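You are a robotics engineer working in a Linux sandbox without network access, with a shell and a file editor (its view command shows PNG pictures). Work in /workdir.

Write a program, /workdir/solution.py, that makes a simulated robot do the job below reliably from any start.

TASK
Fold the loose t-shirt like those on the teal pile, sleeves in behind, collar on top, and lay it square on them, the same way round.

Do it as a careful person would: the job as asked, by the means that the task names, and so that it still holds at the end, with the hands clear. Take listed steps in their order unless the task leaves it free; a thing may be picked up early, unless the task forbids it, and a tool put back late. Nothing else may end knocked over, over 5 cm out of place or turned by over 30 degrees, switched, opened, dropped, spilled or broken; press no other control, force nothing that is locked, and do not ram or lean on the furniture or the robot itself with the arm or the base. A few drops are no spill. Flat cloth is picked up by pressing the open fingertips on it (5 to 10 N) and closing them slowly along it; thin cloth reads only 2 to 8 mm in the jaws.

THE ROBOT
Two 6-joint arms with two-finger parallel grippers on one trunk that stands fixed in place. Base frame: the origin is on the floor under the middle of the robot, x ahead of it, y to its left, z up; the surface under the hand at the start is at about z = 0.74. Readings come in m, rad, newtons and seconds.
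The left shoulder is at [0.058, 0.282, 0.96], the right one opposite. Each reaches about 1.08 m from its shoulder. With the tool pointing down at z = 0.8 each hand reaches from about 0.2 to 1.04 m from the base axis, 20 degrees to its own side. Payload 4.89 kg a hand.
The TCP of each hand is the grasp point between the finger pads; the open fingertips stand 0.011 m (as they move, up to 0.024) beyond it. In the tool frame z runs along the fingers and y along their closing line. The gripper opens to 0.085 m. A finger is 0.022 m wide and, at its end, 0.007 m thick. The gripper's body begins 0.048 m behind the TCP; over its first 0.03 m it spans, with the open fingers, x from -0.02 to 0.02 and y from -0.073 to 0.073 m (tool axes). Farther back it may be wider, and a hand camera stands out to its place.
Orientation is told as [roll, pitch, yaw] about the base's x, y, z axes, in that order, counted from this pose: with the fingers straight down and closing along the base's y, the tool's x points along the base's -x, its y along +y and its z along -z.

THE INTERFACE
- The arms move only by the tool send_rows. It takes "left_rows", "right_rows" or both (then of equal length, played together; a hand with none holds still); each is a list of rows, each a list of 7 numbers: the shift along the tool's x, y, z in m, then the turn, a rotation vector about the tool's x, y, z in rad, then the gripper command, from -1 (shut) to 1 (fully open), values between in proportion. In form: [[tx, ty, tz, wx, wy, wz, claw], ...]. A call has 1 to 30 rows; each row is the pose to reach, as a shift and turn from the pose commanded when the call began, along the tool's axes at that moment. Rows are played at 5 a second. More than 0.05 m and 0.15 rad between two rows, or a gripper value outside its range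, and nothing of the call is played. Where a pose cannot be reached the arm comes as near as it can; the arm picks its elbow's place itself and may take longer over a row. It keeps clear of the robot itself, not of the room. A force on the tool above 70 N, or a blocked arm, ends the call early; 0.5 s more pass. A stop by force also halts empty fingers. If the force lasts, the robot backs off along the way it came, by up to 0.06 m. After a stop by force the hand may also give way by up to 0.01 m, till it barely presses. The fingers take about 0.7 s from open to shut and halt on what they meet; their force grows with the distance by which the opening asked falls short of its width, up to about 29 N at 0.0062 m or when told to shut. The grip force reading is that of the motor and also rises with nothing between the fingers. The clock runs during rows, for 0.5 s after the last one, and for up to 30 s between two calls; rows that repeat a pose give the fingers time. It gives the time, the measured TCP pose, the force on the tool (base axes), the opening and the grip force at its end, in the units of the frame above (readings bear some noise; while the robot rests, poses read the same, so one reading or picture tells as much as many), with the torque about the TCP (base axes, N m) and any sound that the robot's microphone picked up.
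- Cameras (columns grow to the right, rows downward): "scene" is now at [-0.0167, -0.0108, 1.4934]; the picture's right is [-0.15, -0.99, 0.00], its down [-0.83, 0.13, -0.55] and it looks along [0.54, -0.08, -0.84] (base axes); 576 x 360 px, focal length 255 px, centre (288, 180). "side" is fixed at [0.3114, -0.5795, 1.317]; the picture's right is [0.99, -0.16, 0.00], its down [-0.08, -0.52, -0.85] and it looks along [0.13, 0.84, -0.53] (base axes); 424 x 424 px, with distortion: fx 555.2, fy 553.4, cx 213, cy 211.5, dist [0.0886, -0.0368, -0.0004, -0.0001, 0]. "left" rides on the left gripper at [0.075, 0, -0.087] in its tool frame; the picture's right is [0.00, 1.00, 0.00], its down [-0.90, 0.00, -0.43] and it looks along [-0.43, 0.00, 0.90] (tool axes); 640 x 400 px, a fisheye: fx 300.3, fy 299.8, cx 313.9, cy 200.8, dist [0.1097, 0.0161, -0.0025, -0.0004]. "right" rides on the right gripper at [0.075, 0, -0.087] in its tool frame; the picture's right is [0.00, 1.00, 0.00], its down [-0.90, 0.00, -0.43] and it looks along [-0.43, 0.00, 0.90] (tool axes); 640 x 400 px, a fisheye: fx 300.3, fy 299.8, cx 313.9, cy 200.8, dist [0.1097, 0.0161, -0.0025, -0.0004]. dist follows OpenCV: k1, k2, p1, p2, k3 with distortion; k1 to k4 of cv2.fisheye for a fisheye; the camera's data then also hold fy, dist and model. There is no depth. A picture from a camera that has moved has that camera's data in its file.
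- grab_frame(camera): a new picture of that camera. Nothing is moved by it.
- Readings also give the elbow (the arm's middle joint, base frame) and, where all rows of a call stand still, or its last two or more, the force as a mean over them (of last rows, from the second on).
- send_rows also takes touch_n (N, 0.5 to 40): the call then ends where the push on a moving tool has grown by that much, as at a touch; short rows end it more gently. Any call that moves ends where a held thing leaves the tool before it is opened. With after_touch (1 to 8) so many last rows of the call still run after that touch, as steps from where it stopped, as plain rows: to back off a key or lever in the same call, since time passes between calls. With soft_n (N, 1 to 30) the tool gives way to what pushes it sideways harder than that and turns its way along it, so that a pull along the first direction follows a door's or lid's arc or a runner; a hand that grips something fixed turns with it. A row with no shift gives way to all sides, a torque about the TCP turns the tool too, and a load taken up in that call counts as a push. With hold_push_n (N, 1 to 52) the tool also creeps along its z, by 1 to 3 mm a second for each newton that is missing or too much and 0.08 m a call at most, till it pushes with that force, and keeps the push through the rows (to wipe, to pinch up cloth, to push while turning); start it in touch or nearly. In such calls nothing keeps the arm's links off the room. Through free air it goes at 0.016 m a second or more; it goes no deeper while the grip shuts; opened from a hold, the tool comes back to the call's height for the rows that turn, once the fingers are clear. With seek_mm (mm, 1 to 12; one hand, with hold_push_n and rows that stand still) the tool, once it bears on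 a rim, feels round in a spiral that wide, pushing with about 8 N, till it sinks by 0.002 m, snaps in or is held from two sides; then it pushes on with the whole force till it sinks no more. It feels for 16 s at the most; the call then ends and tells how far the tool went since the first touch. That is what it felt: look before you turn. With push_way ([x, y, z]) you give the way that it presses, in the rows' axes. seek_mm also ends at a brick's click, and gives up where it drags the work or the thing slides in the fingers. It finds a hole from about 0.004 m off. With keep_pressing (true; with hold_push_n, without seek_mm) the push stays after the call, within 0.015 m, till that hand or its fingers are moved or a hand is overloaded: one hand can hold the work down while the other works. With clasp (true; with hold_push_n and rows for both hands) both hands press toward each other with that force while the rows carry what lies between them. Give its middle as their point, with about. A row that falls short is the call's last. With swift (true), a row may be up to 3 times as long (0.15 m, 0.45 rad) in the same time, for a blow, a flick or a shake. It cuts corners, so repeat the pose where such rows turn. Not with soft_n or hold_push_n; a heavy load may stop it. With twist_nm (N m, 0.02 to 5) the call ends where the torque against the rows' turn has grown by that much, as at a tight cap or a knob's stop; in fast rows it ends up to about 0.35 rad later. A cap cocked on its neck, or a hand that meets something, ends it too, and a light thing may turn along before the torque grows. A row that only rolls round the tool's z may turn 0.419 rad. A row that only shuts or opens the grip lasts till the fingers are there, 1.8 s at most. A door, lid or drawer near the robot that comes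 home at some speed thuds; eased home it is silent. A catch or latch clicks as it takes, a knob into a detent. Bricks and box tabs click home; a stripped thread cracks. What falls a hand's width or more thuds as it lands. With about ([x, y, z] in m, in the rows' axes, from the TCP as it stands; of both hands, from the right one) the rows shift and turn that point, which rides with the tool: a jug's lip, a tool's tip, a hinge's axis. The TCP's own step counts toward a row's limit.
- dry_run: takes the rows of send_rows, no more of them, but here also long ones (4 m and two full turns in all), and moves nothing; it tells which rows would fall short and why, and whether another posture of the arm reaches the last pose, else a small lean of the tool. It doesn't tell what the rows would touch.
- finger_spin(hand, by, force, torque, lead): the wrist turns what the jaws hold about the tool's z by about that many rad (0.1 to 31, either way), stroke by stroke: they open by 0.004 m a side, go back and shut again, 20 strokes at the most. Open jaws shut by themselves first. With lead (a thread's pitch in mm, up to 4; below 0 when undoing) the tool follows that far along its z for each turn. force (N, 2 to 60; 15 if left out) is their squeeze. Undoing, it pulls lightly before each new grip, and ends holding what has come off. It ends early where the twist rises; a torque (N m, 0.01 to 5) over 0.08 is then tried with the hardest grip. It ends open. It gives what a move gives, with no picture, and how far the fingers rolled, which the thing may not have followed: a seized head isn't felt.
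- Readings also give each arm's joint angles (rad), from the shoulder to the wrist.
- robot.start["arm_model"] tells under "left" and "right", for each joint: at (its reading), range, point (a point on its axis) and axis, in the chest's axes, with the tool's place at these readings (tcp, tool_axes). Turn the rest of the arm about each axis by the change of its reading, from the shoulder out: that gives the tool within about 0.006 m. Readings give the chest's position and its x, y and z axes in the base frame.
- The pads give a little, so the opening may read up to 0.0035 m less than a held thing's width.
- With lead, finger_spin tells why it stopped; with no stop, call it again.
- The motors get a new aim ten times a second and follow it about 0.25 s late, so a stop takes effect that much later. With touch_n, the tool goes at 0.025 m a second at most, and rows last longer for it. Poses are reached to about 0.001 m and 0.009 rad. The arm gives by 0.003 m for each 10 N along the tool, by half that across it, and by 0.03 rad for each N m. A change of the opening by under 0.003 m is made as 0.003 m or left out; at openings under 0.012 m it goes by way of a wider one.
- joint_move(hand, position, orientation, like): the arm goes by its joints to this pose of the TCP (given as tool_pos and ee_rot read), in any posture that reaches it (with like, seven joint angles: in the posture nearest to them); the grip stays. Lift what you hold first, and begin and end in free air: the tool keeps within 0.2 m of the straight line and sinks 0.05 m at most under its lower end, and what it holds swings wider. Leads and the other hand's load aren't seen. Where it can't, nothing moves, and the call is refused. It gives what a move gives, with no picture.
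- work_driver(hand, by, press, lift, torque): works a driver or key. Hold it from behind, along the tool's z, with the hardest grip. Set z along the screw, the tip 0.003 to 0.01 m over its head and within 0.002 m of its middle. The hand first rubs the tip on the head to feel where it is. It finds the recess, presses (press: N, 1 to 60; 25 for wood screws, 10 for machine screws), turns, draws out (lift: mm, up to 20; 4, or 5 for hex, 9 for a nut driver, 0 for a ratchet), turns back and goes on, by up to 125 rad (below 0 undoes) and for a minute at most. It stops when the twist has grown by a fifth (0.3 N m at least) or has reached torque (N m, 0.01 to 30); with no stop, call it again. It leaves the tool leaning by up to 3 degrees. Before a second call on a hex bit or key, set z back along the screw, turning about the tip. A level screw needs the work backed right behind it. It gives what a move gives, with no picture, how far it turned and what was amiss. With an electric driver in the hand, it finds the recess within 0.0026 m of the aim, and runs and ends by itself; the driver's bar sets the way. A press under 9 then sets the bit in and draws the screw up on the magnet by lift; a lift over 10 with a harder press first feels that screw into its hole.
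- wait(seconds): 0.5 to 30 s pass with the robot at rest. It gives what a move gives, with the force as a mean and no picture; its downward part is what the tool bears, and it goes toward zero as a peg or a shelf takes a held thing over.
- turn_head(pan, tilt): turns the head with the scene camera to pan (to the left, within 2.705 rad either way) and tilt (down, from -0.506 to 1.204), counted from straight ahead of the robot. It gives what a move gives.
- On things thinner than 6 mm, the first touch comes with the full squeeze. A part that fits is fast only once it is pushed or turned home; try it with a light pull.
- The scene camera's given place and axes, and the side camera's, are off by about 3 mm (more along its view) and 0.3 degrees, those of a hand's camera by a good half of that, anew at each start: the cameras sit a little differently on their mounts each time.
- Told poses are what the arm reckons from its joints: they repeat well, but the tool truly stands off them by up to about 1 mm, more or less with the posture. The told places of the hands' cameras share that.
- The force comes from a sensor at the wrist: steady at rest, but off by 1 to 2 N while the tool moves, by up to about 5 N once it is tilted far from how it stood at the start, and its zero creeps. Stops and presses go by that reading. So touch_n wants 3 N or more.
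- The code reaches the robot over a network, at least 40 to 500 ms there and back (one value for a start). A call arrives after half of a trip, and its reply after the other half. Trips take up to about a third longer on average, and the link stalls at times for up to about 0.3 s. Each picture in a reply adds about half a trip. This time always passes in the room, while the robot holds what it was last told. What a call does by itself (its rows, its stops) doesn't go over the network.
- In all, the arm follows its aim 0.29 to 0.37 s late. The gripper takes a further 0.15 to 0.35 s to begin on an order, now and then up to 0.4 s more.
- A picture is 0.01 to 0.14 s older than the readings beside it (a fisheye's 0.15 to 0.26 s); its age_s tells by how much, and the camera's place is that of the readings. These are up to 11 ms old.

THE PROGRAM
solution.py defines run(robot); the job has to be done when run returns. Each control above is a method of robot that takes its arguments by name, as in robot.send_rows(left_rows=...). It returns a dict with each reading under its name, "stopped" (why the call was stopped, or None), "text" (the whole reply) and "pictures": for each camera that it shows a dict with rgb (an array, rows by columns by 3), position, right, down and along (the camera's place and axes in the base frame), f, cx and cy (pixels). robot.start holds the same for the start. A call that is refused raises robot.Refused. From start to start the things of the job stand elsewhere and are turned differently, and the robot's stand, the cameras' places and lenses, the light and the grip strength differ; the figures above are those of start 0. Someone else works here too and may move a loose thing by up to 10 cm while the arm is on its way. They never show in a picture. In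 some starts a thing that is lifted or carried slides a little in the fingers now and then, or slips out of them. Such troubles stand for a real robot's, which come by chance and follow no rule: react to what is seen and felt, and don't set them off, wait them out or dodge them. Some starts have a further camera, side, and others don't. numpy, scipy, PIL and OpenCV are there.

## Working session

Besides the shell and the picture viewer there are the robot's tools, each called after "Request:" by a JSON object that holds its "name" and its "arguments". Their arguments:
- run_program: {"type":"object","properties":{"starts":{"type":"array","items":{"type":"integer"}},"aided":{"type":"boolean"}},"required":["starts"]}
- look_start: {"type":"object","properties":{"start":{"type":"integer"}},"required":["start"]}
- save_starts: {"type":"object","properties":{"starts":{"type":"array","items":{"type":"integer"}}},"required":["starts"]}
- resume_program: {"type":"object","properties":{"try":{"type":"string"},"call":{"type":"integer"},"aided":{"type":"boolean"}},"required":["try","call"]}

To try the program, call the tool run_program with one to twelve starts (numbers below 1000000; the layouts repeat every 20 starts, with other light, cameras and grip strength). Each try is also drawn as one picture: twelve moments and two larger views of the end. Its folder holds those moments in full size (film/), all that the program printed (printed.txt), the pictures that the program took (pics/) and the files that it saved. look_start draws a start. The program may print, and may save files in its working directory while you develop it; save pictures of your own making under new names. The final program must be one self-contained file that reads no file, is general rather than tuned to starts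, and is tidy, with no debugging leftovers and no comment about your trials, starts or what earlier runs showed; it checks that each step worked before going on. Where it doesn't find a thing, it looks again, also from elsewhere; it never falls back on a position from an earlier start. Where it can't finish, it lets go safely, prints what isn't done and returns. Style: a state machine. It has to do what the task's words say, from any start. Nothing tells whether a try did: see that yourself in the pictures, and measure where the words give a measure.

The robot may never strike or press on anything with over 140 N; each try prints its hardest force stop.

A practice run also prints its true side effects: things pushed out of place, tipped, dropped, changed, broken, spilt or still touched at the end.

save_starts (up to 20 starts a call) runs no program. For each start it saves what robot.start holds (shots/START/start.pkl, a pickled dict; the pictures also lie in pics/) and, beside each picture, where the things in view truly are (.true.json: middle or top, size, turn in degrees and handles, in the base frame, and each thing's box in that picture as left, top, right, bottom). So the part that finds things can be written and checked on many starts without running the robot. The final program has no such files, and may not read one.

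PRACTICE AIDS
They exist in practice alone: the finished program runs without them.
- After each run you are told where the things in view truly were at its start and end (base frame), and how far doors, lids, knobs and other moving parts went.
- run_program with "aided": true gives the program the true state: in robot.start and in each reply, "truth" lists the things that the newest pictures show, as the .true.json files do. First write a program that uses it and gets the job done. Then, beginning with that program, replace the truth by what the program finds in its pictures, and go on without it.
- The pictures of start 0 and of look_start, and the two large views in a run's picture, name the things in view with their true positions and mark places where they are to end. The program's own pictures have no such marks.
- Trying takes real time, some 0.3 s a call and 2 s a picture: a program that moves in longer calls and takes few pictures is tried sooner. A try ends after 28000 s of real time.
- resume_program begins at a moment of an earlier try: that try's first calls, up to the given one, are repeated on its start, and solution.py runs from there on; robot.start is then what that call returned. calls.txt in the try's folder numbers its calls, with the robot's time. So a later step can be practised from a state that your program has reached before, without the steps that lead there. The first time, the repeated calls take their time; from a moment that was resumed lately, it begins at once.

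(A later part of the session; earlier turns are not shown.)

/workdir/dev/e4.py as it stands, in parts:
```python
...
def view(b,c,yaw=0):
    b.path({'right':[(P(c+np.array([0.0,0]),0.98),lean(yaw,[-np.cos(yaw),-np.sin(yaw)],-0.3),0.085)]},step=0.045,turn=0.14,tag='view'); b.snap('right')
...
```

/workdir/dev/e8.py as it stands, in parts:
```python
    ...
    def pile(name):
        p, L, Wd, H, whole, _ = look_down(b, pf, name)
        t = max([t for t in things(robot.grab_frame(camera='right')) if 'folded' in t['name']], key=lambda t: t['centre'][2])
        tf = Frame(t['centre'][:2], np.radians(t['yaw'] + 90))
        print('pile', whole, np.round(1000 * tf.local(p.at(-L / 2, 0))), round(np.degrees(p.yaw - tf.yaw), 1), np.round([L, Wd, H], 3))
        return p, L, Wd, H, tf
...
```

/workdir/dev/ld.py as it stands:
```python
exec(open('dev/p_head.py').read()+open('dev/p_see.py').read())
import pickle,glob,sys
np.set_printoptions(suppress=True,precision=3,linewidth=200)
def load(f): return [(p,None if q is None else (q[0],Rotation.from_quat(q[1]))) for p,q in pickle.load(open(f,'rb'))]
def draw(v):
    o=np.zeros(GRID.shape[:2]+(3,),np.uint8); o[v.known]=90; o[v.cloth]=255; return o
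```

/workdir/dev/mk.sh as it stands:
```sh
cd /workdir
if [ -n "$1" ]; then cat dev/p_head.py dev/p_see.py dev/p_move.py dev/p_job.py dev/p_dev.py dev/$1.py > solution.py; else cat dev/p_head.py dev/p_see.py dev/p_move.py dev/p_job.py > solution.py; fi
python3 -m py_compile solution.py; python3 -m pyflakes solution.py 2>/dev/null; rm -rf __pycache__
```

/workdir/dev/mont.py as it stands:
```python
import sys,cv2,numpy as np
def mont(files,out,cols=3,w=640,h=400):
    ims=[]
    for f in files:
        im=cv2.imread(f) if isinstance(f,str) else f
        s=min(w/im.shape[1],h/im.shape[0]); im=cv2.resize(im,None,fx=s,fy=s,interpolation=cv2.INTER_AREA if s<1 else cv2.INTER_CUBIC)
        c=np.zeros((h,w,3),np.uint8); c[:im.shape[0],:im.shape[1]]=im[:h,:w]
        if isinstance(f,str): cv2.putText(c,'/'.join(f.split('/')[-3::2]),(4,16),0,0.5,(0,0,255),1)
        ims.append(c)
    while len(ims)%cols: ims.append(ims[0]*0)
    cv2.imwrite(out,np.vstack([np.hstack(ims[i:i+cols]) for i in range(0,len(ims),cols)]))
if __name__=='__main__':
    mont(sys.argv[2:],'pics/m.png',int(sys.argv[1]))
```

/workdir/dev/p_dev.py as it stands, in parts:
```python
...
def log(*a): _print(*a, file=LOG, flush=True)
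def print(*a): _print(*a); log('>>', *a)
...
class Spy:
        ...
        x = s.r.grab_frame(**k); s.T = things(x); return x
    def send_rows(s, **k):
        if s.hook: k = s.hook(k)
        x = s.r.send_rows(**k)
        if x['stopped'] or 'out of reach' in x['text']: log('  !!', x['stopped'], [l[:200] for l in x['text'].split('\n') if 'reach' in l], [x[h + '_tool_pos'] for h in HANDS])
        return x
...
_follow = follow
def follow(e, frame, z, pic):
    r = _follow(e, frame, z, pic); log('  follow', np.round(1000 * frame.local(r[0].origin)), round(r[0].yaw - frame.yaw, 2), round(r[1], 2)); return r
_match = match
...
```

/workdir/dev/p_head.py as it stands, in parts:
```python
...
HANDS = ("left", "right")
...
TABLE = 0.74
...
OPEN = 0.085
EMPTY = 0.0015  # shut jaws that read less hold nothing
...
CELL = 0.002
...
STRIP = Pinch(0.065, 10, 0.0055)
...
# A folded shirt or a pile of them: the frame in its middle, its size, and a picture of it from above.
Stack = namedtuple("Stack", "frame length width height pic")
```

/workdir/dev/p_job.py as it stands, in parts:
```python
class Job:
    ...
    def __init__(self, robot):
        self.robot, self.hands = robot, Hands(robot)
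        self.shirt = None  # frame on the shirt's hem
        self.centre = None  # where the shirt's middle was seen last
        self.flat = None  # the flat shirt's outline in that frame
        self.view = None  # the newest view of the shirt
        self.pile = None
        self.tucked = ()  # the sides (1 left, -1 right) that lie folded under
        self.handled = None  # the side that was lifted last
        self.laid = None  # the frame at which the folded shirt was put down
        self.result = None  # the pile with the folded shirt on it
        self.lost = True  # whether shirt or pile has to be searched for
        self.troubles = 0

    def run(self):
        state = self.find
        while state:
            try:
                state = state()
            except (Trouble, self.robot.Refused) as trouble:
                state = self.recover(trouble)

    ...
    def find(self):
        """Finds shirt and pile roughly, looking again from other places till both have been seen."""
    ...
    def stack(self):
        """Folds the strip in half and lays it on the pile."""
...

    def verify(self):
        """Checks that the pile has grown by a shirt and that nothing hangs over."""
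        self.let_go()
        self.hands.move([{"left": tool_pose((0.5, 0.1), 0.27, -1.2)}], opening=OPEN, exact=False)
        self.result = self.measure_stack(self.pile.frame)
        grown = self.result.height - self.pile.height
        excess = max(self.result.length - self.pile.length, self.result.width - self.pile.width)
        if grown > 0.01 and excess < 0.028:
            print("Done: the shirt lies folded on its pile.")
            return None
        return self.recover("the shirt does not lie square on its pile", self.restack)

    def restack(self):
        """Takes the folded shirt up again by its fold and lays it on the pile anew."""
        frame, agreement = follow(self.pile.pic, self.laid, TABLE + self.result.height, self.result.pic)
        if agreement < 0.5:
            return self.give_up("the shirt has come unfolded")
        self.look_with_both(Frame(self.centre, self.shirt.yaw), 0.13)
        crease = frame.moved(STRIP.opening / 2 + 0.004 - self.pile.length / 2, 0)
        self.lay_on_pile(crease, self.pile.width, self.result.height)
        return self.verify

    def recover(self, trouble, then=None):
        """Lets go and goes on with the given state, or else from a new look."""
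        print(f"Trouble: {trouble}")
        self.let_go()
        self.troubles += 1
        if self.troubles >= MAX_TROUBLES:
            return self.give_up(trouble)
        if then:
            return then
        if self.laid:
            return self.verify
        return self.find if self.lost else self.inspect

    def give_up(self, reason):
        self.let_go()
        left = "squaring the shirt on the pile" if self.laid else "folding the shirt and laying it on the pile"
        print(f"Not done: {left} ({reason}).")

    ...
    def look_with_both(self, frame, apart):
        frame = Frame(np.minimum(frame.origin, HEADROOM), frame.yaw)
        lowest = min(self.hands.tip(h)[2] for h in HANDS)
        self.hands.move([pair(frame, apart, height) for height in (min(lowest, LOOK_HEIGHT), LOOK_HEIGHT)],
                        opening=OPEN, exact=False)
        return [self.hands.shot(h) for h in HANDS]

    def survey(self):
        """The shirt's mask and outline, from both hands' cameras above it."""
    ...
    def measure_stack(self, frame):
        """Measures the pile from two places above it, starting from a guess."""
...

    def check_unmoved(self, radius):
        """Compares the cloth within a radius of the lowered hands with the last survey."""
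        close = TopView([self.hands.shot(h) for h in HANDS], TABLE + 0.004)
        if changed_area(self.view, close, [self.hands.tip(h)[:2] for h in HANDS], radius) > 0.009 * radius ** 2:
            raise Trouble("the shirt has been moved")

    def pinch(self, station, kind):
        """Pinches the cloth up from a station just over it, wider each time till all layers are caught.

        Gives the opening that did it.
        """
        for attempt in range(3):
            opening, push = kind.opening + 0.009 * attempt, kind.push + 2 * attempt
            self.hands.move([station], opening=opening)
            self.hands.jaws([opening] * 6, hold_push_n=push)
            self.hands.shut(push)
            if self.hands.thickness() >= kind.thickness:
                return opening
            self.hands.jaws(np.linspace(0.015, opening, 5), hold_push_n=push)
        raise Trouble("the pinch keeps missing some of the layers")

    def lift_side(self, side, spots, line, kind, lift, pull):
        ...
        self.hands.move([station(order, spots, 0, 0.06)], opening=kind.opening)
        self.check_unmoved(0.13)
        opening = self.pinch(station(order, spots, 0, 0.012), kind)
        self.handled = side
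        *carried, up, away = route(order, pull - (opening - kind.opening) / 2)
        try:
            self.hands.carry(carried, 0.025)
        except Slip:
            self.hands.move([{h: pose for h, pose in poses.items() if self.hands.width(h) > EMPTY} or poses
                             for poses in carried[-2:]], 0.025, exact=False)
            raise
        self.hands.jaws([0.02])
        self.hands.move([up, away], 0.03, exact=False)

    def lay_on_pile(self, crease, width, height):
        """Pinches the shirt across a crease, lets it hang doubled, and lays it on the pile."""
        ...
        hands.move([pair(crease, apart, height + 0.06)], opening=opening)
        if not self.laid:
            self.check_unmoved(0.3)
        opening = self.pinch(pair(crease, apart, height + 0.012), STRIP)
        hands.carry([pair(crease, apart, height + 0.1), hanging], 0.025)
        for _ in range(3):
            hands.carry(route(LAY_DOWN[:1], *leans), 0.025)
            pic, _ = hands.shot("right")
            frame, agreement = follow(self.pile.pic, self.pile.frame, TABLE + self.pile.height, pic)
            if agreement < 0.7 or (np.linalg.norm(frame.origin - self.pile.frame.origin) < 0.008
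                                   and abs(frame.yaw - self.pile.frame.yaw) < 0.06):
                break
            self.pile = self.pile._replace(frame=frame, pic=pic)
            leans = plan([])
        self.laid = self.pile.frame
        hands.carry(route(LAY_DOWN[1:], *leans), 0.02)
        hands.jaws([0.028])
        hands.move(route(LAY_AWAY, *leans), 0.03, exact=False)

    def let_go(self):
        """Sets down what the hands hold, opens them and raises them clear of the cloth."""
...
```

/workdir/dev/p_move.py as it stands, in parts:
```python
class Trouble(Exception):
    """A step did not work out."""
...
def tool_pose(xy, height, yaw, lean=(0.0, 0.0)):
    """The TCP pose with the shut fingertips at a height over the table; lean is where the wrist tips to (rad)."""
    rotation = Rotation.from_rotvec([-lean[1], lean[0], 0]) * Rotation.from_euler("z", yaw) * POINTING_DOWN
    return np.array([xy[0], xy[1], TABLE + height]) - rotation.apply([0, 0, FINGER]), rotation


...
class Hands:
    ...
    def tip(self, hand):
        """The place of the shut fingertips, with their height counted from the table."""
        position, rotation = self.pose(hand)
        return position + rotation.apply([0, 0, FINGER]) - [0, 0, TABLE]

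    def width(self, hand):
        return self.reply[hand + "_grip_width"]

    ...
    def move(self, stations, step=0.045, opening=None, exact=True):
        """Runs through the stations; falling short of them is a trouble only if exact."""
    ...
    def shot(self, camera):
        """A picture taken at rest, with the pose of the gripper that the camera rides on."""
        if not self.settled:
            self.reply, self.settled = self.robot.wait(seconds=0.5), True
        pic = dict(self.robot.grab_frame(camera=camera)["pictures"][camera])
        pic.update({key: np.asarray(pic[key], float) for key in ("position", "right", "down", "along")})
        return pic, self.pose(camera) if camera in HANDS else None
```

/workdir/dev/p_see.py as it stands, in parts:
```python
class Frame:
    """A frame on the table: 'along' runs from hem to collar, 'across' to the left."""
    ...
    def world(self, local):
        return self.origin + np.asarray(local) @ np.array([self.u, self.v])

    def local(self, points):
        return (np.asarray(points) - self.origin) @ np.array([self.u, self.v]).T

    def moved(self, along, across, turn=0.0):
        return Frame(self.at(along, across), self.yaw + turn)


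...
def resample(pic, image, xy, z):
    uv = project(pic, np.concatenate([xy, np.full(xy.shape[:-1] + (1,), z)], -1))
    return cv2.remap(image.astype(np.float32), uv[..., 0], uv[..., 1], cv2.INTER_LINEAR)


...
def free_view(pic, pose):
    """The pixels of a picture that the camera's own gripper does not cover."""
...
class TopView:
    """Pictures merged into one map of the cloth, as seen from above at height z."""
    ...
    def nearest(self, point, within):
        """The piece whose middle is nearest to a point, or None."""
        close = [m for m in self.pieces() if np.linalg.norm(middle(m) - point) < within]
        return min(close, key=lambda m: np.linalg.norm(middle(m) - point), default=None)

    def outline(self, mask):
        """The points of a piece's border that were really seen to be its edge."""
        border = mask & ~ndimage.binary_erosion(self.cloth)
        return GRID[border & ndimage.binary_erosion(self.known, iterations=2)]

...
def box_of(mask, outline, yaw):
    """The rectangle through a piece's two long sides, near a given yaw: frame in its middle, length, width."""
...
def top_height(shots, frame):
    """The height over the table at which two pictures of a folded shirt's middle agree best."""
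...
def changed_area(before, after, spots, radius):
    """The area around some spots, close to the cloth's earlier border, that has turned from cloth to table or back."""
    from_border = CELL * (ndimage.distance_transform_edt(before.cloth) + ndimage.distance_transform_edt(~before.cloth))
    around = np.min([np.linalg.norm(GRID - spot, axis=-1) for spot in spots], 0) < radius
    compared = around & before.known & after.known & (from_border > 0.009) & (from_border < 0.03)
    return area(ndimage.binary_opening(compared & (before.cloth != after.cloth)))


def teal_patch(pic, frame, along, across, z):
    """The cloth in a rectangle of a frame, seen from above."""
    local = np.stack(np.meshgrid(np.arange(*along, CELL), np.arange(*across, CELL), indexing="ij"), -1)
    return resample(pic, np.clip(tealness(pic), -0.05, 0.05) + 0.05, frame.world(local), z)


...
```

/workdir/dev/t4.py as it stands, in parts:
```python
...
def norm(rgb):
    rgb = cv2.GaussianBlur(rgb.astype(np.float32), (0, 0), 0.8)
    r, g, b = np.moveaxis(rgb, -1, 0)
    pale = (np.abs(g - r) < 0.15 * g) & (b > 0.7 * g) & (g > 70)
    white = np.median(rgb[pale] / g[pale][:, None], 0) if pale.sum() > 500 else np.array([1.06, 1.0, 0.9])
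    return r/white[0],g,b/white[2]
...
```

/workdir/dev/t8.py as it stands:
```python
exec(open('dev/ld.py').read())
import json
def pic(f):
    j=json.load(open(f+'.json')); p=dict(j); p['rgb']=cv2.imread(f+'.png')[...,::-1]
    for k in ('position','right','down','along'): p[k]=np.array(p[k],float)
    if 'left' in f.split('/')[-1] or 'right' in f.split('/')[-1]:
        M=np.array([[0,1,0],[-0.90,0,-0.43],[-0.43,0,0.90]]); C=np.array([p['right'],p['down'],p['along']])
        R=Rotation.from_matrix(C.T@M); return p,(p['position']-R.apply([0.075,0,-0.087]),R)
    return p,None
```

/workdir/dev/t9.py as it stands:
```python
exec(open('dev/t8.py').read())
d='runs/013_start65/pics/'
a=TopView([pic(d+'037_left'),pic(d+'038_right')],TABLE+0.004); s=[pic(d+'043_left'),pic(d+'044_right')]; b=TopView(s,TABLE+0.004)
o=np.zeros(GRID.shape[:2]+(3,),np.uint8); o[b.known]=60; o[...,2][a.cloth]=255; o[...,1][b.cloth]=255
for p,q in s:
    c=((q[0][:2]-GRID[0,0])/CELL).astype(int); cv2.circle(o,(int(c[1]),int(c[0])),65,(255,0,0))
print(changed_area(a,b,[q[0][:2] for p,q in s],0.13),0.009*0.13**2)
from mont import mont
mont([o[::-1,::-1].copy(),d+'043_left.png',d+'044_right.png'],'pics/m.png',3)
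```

View /workdir/pics/m.png

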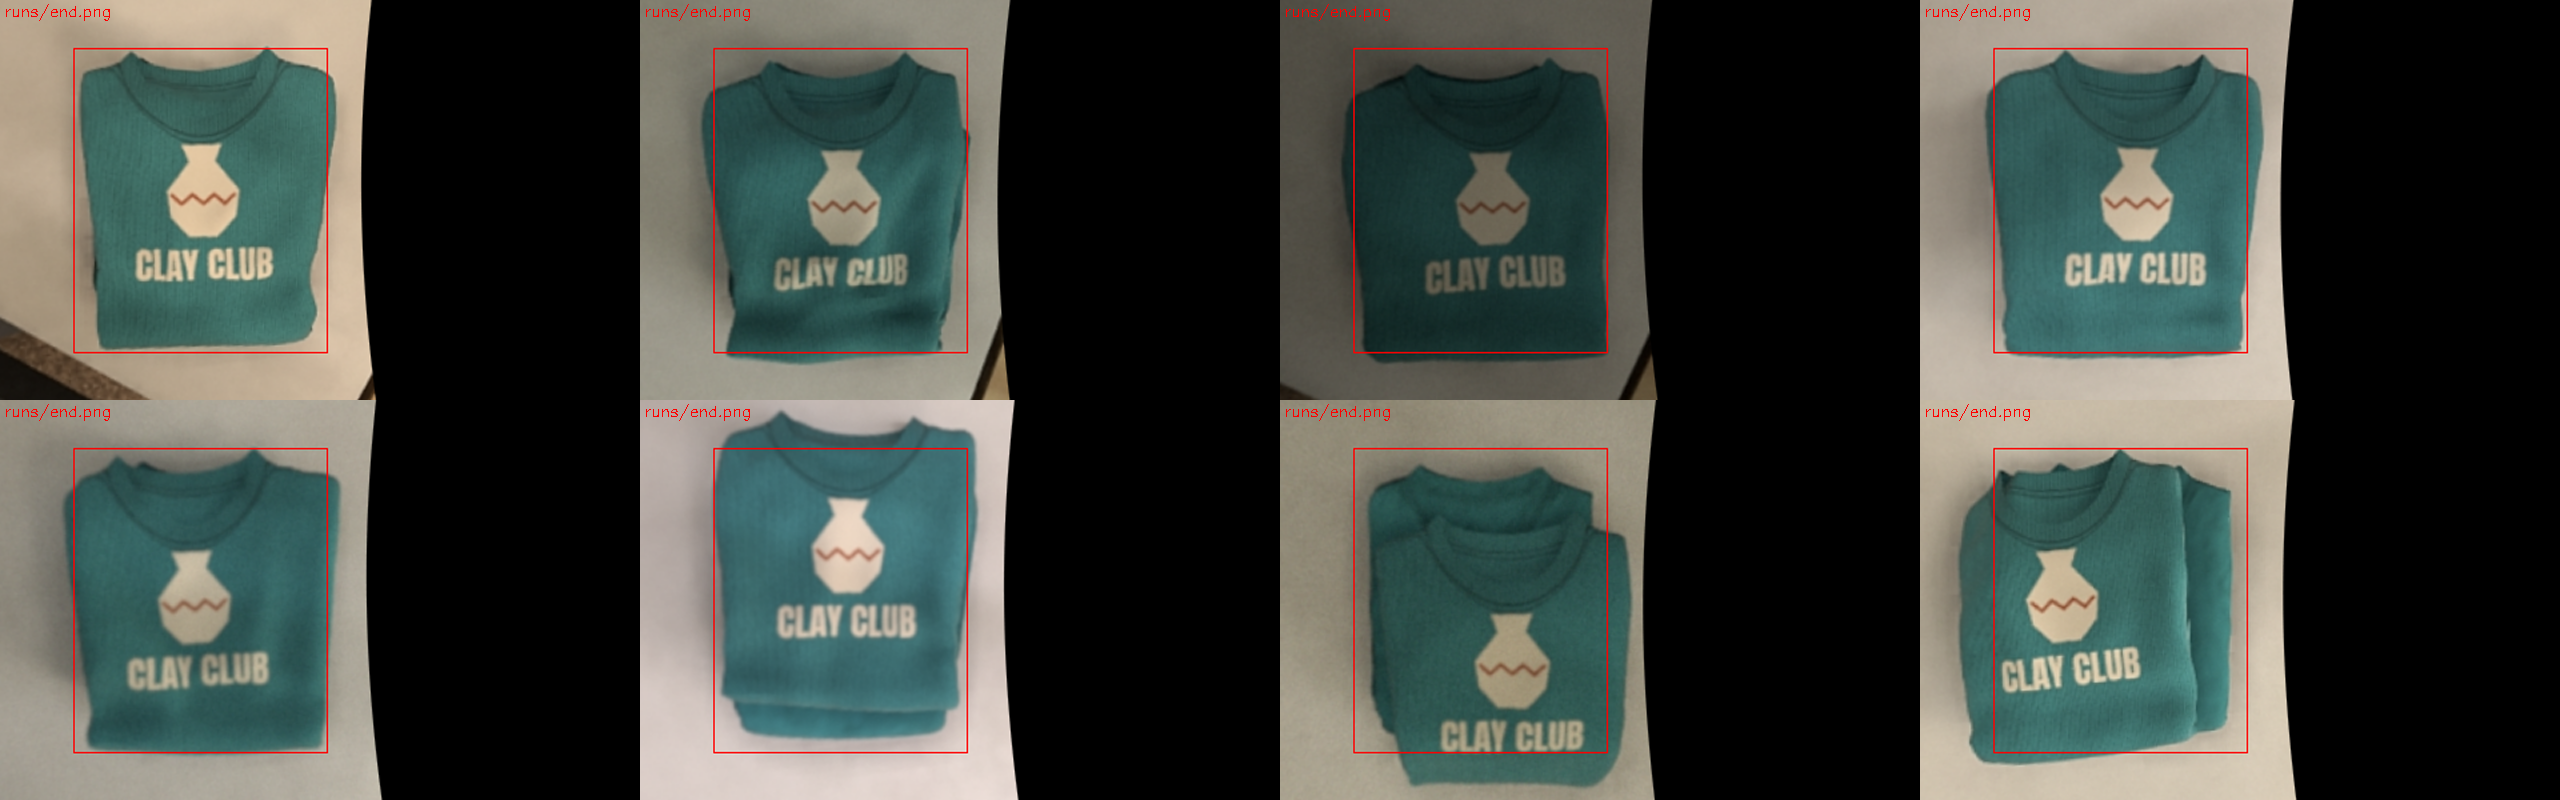

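```bash
cd /workdir; python3 dev/t9.py
```

```text
0.00028399999999999996 0.0001521
```

View /workdir/pics/m.png

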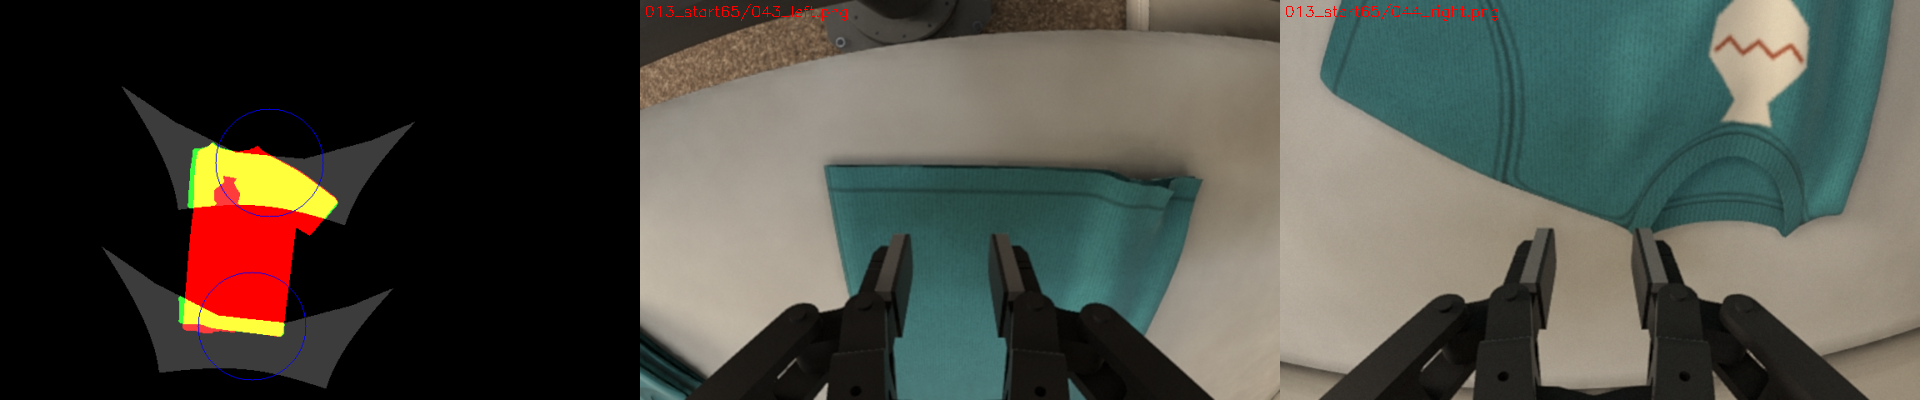

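```bash
cd /workdir; cat > dev/t10.py <<'EOF'
exec(open('dev/ld.py').read())
from mont import mont
import re
def orthoview(shots,z,res=0.0015):
    G=np.stack(np.meshgrid(np.arange(0.95,0.15,-res),np.arange(0.5,-0.55,-res),indexing='ij'),-1)
    tot=np.zeros(G.shape[:2]+(3,)); W=np.zeros(G.shape[:2])
    for p,q in shots:
        d=np.hypot(np.linalg.norm(G-p['position'][:2],axis=-1),p['position'][2]-z); w=(resample(p,free_view(p,q),G,z)>0.99)/d**30
        tot+=w[...,None]*resample(p,p['rgb'],G,z); W+=w
    return np.uint8(tot/np.maximum(W,1e-9)[...,None])[...,::-1].copy()
if __name__=='__main__':
    ims=[]
    for d in sys.argv[2:]:
        fs=sorted(glob.glob(d+'/view*.pkl'),key=lambda f:int(re.findall(r'view(\d+)',f)[0]))[:int(sys.argv[1])]
        r=[orthoview(load(f),TABLE+0.004) for f in fs]
        ims+=r+[r[0]*0]*(int(sys.argv[1])-len(r))
    mont(ims,'pics/m.png',int(sys.argv[1]),420,320)
EOF
python3 dev/t10.py 5 runs/013_start{60,61,62,63,69,71}
```

```text
(no output)
```

View /workdir/pics/m.png

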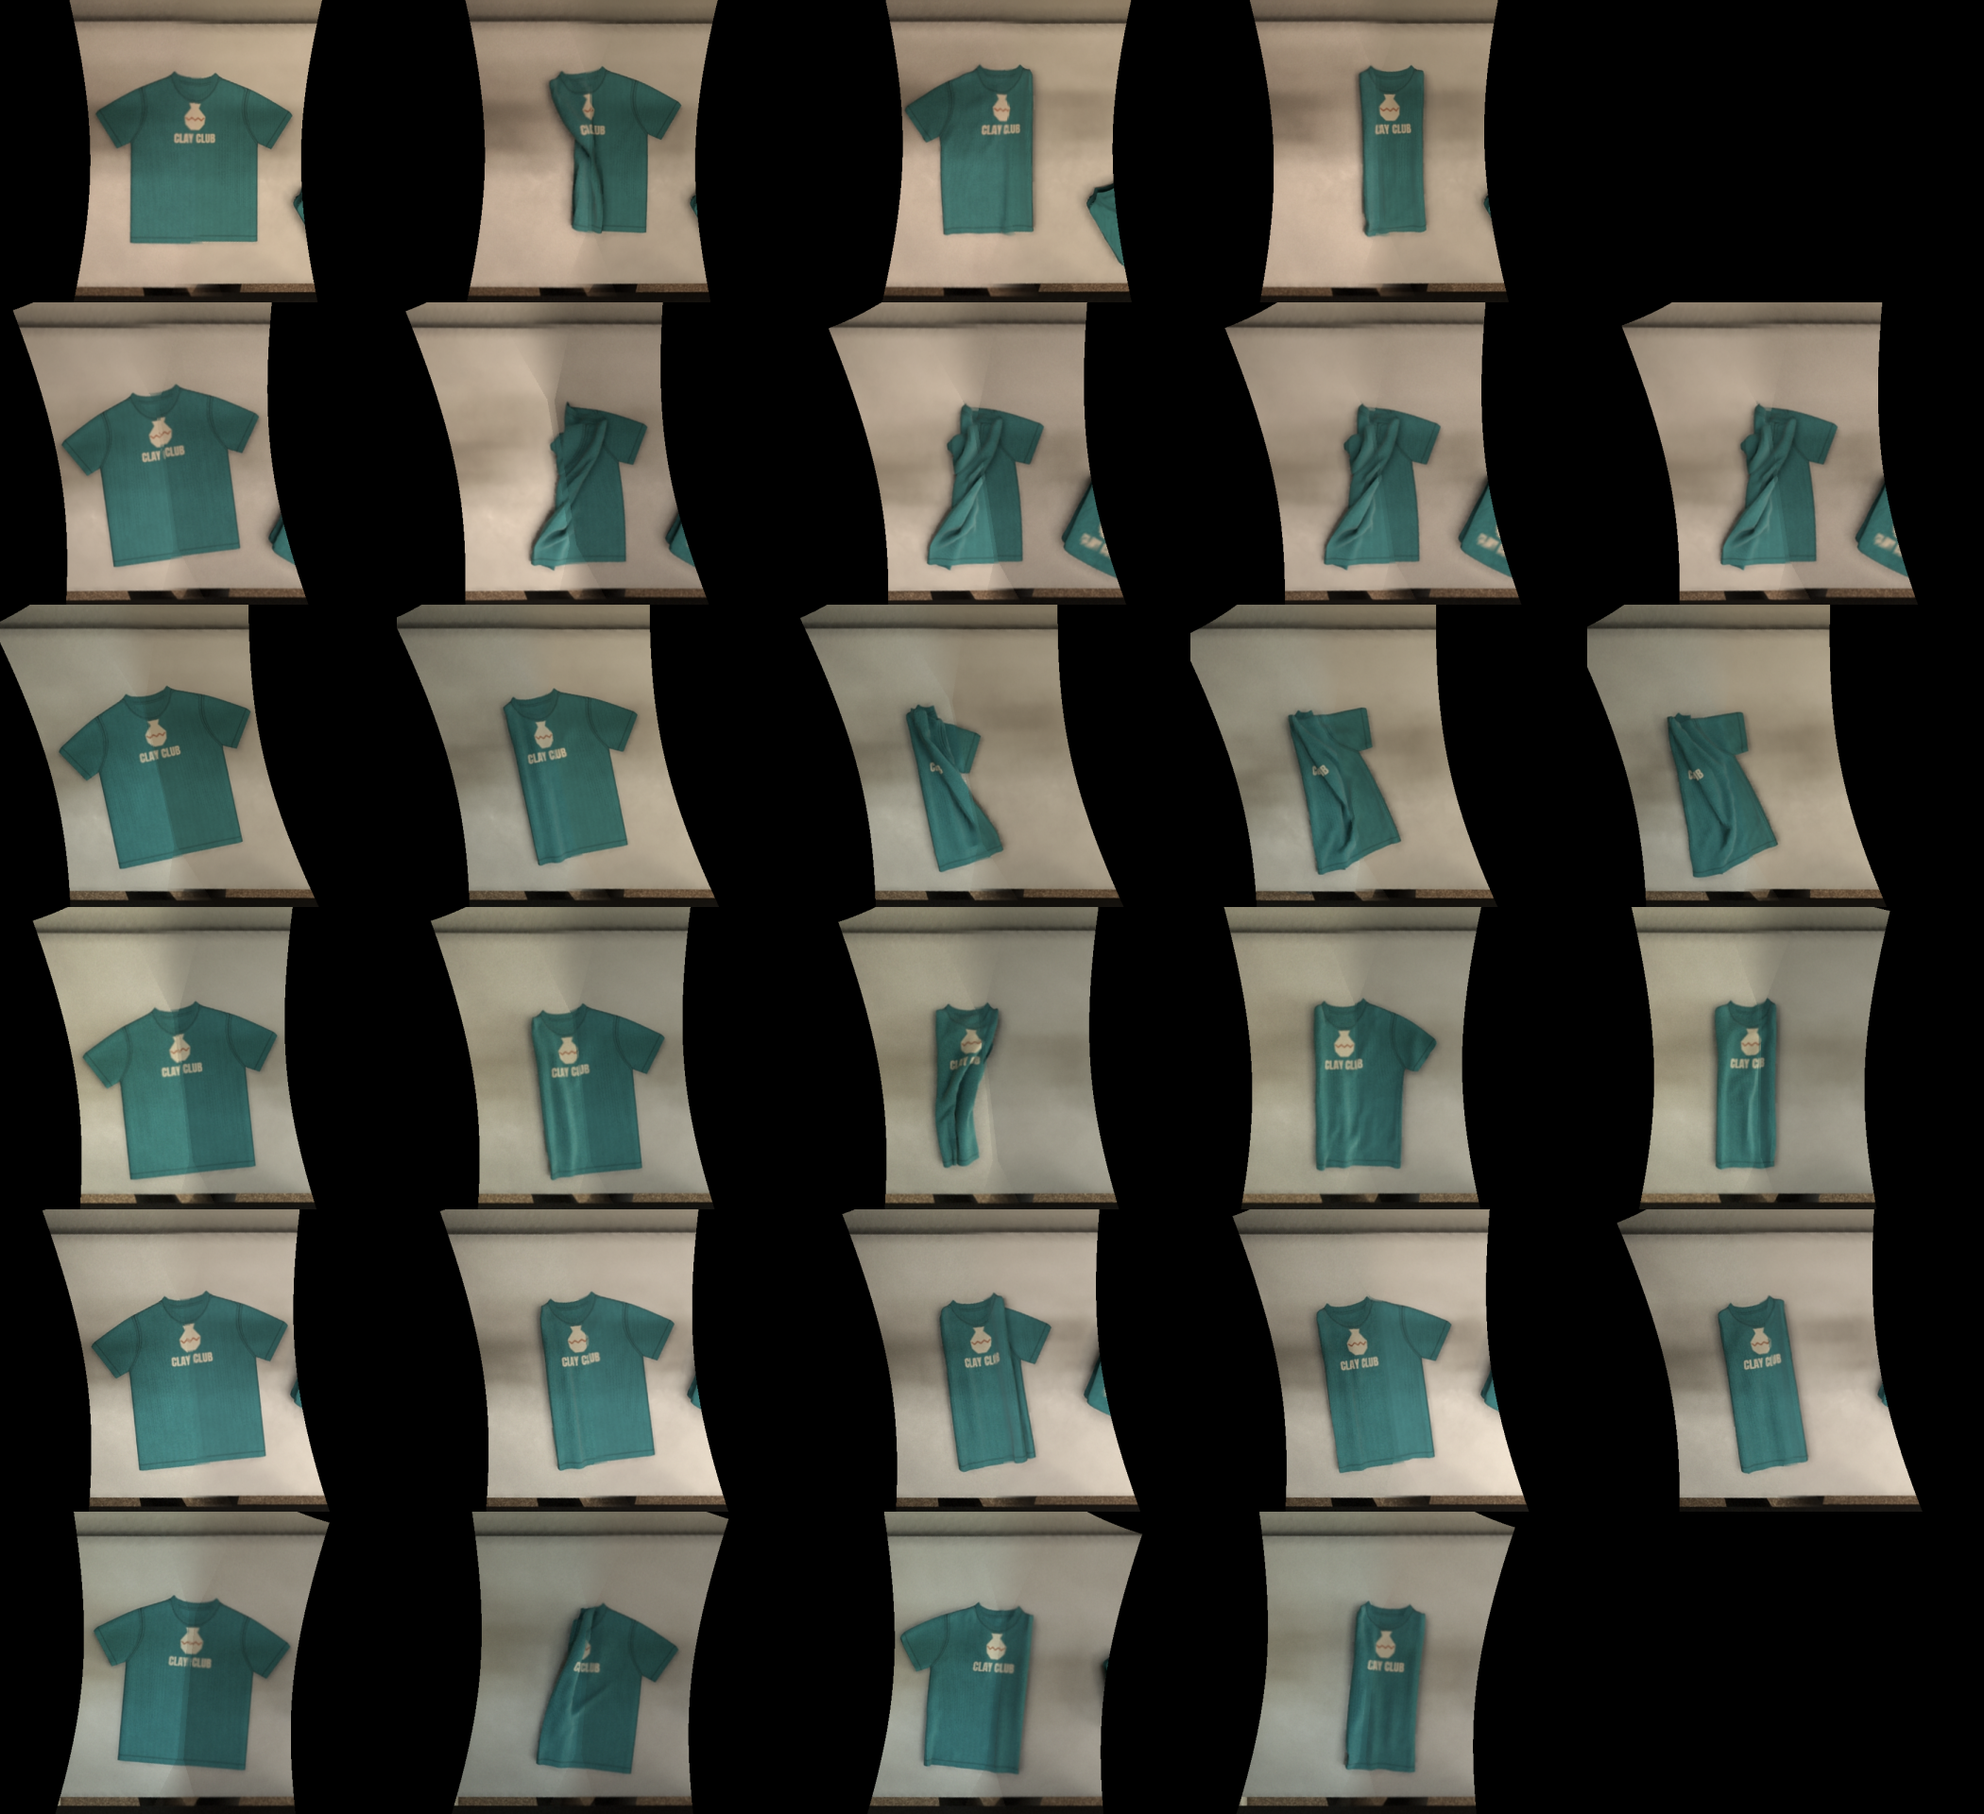

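```bash
cd /workdir; cat > dev/t11.py <<'EOF'
exec(open('dev/ld.py').read())
import re
def stack_of(shots,yaw=None,origin=None):
    p=shots[0][0]; q=shots[0][1]
    y=np.arctan2(*(q[1].apply([0,1,0])[[1,0]]))+np.pi
    fr=Frame(q[0][:2],y).moved(0,-0.058)
    for _ in range(2):
        h=top_height(shots,fr); v=TopView(shots,TABLE+h-0.008); m=v.nearest(fr.origin,0.2); fr,l,w=box_of(m,v.outline(m),fr.yaw)
    return Stack(fr,l,w,h,p),v.outline(m)
def follow2(st,pic,height,along,across):
    along,across,reach=np.array(along),np.array(across),np.array([-0.13,0.13])
    template=teal_patch(st.pic,st.frame,along,across,TABLE+st.height); found=[]
    for turn in np.arange(-0.5,0.51,0.02):
        turned=st.frame.moved(0,0,turn)
        scores=cv2.matchTemplate(teal_patch(pic,turned,along+reach,across+reach,TABLE+height),template,cv2.TM_CCOEFF_NORMED)
        shift=np.array(np.unravel_index(scores.argmax(),scores.shape))*CELL+reach[0]
        found.append((turned.moved(*shift),scores.max()))
    return max(found,key=lambda f:f[1])
for d in sorted(glob.glob(sys.argv[1])):
    fs=sorted(glob.glob(d+'/stack*.pkl'),key=lambda f:int(re.findall(r'stack(\d+)',f)[0]))
    end=[l for l in open(d+'/log.txt') if l.startswith('END')]
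    if len(fs)<3 or not end: continue
    a,_=stack_of(load(fs[1])); b,o=stack_of(load(fs[-1]))
    f,s=follow2(a,b.pic,b.height,(-0.085,0.065),(-0.07,0.07))
    L=a.frame.local(o); pr=np.array([-L[:,0].min()-a.length/2,L[:,0].max()-a.length/2,-L[:,1].min()-a.width/2,L[:,1].max()-a.width/2])
    print(d[5:],np.round(1000*a.frame.local(f.origin)),round(f.yaw-a.frame.yaw,2),round(float(s),2),'prot',np.round(1000*pr),'ex',round(1000*(b.length-a.length)),round(1000*(b.width-a.width)),end[-1][end[-1].find('neck'):].strip())
EOF
python3 dev/t11.py 'runs/01[23]_*'
```

```text
012_start41 [ 8. -4.] 0.0 0.92 prot [ 4. -1.  7.  3.] ex 2 3 neck [213,0,43] hull [[10,-83],[214,-89],[209,93],[11,91]] top 0.82 0.28
012_start44 [16. -4.] -0.02 0.93 prot [-0.  6.  9.  8.] ex 5 10 neck [223,-1,43] hull [[8,91],[10,-95],[222,-90],[216,95]] top 0.815 0.3
012_start45 [10. -4.] -0.02 0.93 prot [ 1.  4. 13.  4.] ex 4 5 neck [221,-3,43] hull [[12,87],[12,-93],[212,-97],[213,95]] top 0.816 0.29
012_start48 [ 6. -8.] -0.02 0.93 prot [ 5.  1.  7. 19.] ex 5 15 neck [213,-6,44] hull [[9,94],[12,-97],[213,-90],[206,92]] top 0.816 0.3
012_start51 [8. 2.] 0.0 0.93 prot [3. 2. 4. 8.] ex 5 0 neck [218,4,43] hull [[12,82],[12,-91],[218,-84],[211,94]] top 0.816 0.28
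012_start52 [18. -4.] -0.02 0.93 prot [-2.  7. 11.  9.] ex 3 8 neck [225,-1,43] hull [[12,87],[20,-93],[223,-90],[217,98]] top 0.817 0.29
012_start53 [12. -6.] -0.02 0.93 prot [ 1.  4. 11.  1.] ex 5 1 neck [223,-3,43] hull [[14,83],[16,-91],[218,-92],[215,86]] top 0.814 0.28
012_start54 [12. -4.] -0.02 0.92 prot [-1.  7. 23.  8.] ex 7 16 neck [225,0,43] hull [[13,-91],[217,-101],[215,99],[13,93]] top 0.815 0.31
012_start58 [10.  0.] 0.04 0.94 prot [ 3.  9.  6. 12.] ex 10 11 neck [221,9,43] hull [[14,86],[9,-95],[213,-90],[208,102]] top 0.814 0.29
012_start59 [10. -4.] 0.0 0.94 prot [ 3.  4.  5. 10.] ex 6 7 neck [219,1,43] hull [[11,92],[9,-96],[220,-88],[206,101]] top 0.814 0.29
013_start60 [ 4. -2.] 0.0 0.93 prot [ 5. -2. 13.  1.] ex 5 -2 neck [213,2,43] hull [[1,76],[10,-85],[208,-98],[208,91]] top 0.815 0.27
013_start63 [ 2. -4.] 0.0 0.89 prot [10. -3.  7. 11.] ex 5 -1 neck [210,0,43] hull [[1,82],[3,-76],[209,-88],[196,99]] top 0.816 0.27
013_start68 [  0. -10.] 0.04 0.94 prot [10. -2.  9. 14.] ex 10 12 neck [206,-2,43] hull [[-4,80],[-2,-97],[208,-90],[196,96]] top 0.815 0.29
013_start69 [  6. -14.] -0.02 0.93 prot [ 6. -0. 18. 10.] ex 4 13 neck [213,-11,43] hull [[3,-92],[201,-106],[202,96],[1,85]] top 0.816 0.29
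013_start71 [2. 6.] 0.04 0.95 prot [ 8. -0. 15. 17.] ex 7 16 neck [213,14,43] hull [[3,87],[5,-89],[202,-103],[195,109]] top 0.817 0.29
013_start73 [42. -7.] -0.02 0.95 prot [-11.  33.  13.   3.] ex 19 4 neck [247,-6,37] hull [[45,86],[32,-89],[241,-104],[239,91]] top 0.813 0.29
013_start75 [-42. -23.] -0.02 0.94 prot [24. -4. 22. -6.] ex 28 4 neck [167,-19,43] hull [[-33,58],[-35,-101],[165,-109],[156,80]] top 0.811 0.26
013_start76 [ 3. 42.] 0.08 0.95 prot [14.  2. -4. 33.] ex 14 24 neck [215,54,44] hull [[17,-58],[214,-43],[193,130],[-12,111]] top 0.812 0.28
```

```bash
cd /workdir; python3 - <<'EOF'
import re
def sub(f,a,b):
    s=open(f).read(); assert s.count(a)==1,(f,a,s.count(a)); open(f,'w').write(s.replace(a,b))
S='dev/p_see.py'; J='dev/p_job.py'; H='dev/p_head.py'; D='dev/p_dev.py'
s=open(S).read(); i=s.index('def follow(')
open(S,'w').write(s[:i]+'''def follow(stack, region, pic, height):
    """The frame at which a new picture shows a region of a stack's top, at a height, and how well the two agree."""
    (along, across), reach = np.array(region), np.array([-0.13, 0.13])
    template = teal_patch(stack.pic, stack.frame, along, across, stack.height)
    found = []
    for turn in np.arange(-0.5, 0.51, 0.02):
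        turned = stack.frame.moved(0, 0, turn)
        patch = teal_patch(pic, turned, along + reach, across + reach, height)
        scores = cv2.matchTemplate(patch, template, cv2.TM_CCOEFF_NORMED)
        shift = np.array(np.unravel_index(scores.argmax(), scores.shape)) * CELL + reach[0]
        found.append((turned.moved(*shift), scores.max()))
    return max(found, key=lambda f: f[1])
''')
sub(S,'def teal_patch(pic, frame, along, across, z):','def teal_patch(pic, frame, along, across, height):')
sub(S,'frame.world(local), z)','frame.world(local), TABLE + height)')
sub(H,'''Stack = namedtuple("Stack", "frame length width height pic")
''','''Stack = namedtuple("Stack", "frame length width height pic")

# Regions of a stack's top, as ranges along and across it: the print alone, and the print with the edges around it.
PRINT = ((-0.085, 0.065), (-0.07, 0.07))
PRINT_AND_EDGES = ((-0.135, 0.06), (-0.11, 0.11))
''')
sub(J,'follow(self.pile.pic, self.pile.frame, TABLE + self.pile.height, pic)','follow(self.pile, PRINT_AND_EDGES, pic, self.pile.height)')
sub(J,'''        self.laid = None  # the frame at which the folded shirt was put down
        self.result = None  # the pile with the folded shirt on it
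''','''        self.alarm = None  # the close view that last seemed to show the shirt moved
        self.laid = False  # whether the folded shirt has been put on the pile
        self.top = None  # the folded shirt on the pile
''')
sub(J,'except (Trouble, self.robot.Refused) as trouble:\n                state = self.recover(trouble)','except Exception as trouble:  # whatever it is, the hands must let go safely\n                state = self.recover(trouble)')
s=open(J).read(); i=s.index('    def verify('); j=s.index('    def recover(')
open(J,'w').write(s[:i]+'''    def verify(self):
        """Checks that the pile has grown by a shirt, that its print lies over theirs, and that nothing hangs over."""
        self.let_go()
        self.hands.move([{"left": tool_pose((0.5, 0.1), 0.27, -1.2)}], opening=OPEN, exact=False)
        whole = self.measure_stack(self.pile.frame)
        frame, agreement = follow(self.pile, PRINT, whole.pic, whole.height)
        if whole.height < self.pile.height + 0.01 or agreement < 0.6:
            return self.give_up("the shirt does not lie folded and face up on the pile")
        self.top = whole._replace(frame=frame)
        offset = np.abs(self.pile.frame.local(frame.origin)).max()
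        excess = max(whole.length - self.pile.length, whole.width - self.pile.width)
        if excess > (0.028 if offset < 0.024 else 0.01):
            return self.recover("the shirt does not lie square on its pile", self.restack)
        print("Done: the shirt lies folded on its pile.")
        return None

    def restack(self):
        """Takes the folded shirt up again by its fold and lays it on the pile anew."""
        self.look_with_both(Frame(self.centre, self.shirt.yaw), 0.13)
        crease = self.top.frame.moved(STRIP.opening / 2 - 0.008 - self.pile.length / 2, 0)
        self.lay_on_pile(crease, self.pile.width, self.top.height)
        return self.verify

'''+s[j:])
sub(J,'self.laid = self.pile.frame','self.laid = True')
s=open(J).read(); i=s.index('    def check_unmoved('); j=s.index('    def pinch(')
open(J,'w').write(s[:i]+'''    def check_unmoved(self, radius):
        """Compares the cloth within a radius of the lowered hands with the last survey.

        Raised folds look shifted from so near, so it also passes if it looks as it did just before that survey.
        """
        close = TopView([self.hands.shot(h) for h in HANDS], TABLE + 0.004)
        spots, earlier = [self.hands.tip(h)[:2] for h in HANDS], [view for view in (self.view, self.alarm) if view]
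        self.alarm = None
        if all(changed_area(view, close, spots, radius) > 0.009 * radius ** 2 for view in earlier):
            self.alarm = close
            raise Trouble("the shirt has been moved")

'''+s[j:])
sub(J,'''            self.hands.move([{h: pose for h, pose in poses.items() if self.hands.width(h) > EMPTY} or poses
                             for poses in carried[-2:]], 0.025, exact=False)
''','''            clearance = {h: [0, 0, 0.05 * (self.hands.width(h) < EMPTY)] for h in HANDS}
            self.hands.move([{h: (position + clearance[h], rotation) for h, (position, rotation) in poses.items()}
                             for poses in carried[-3:]], 0.025, exact=False)
''')
sub(D,'''def follow(e, frame, z, pic):
    r = _follow(e, frame, z, pic); log(''','''def follow(st, *a):
    r = _follow(st, *a); frame = st.frame; log(''')
sub(D,'''    def send_rows(s, **k):''','''    def dry_run(s, **k):
        x = s.r.dry_run(**k)
        if 'fall short' in x['text'] and s.verbose: log('  dry', x['text'][:400].replace('\\n', ' '))
        return x
    verbose = False
    def send_rows(s, **k):''')
EOF
echo 'def vary(k, spy, job): pass' > dev/v0.py; sh dev/mk.sh v0
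```

```text
(no output)
```

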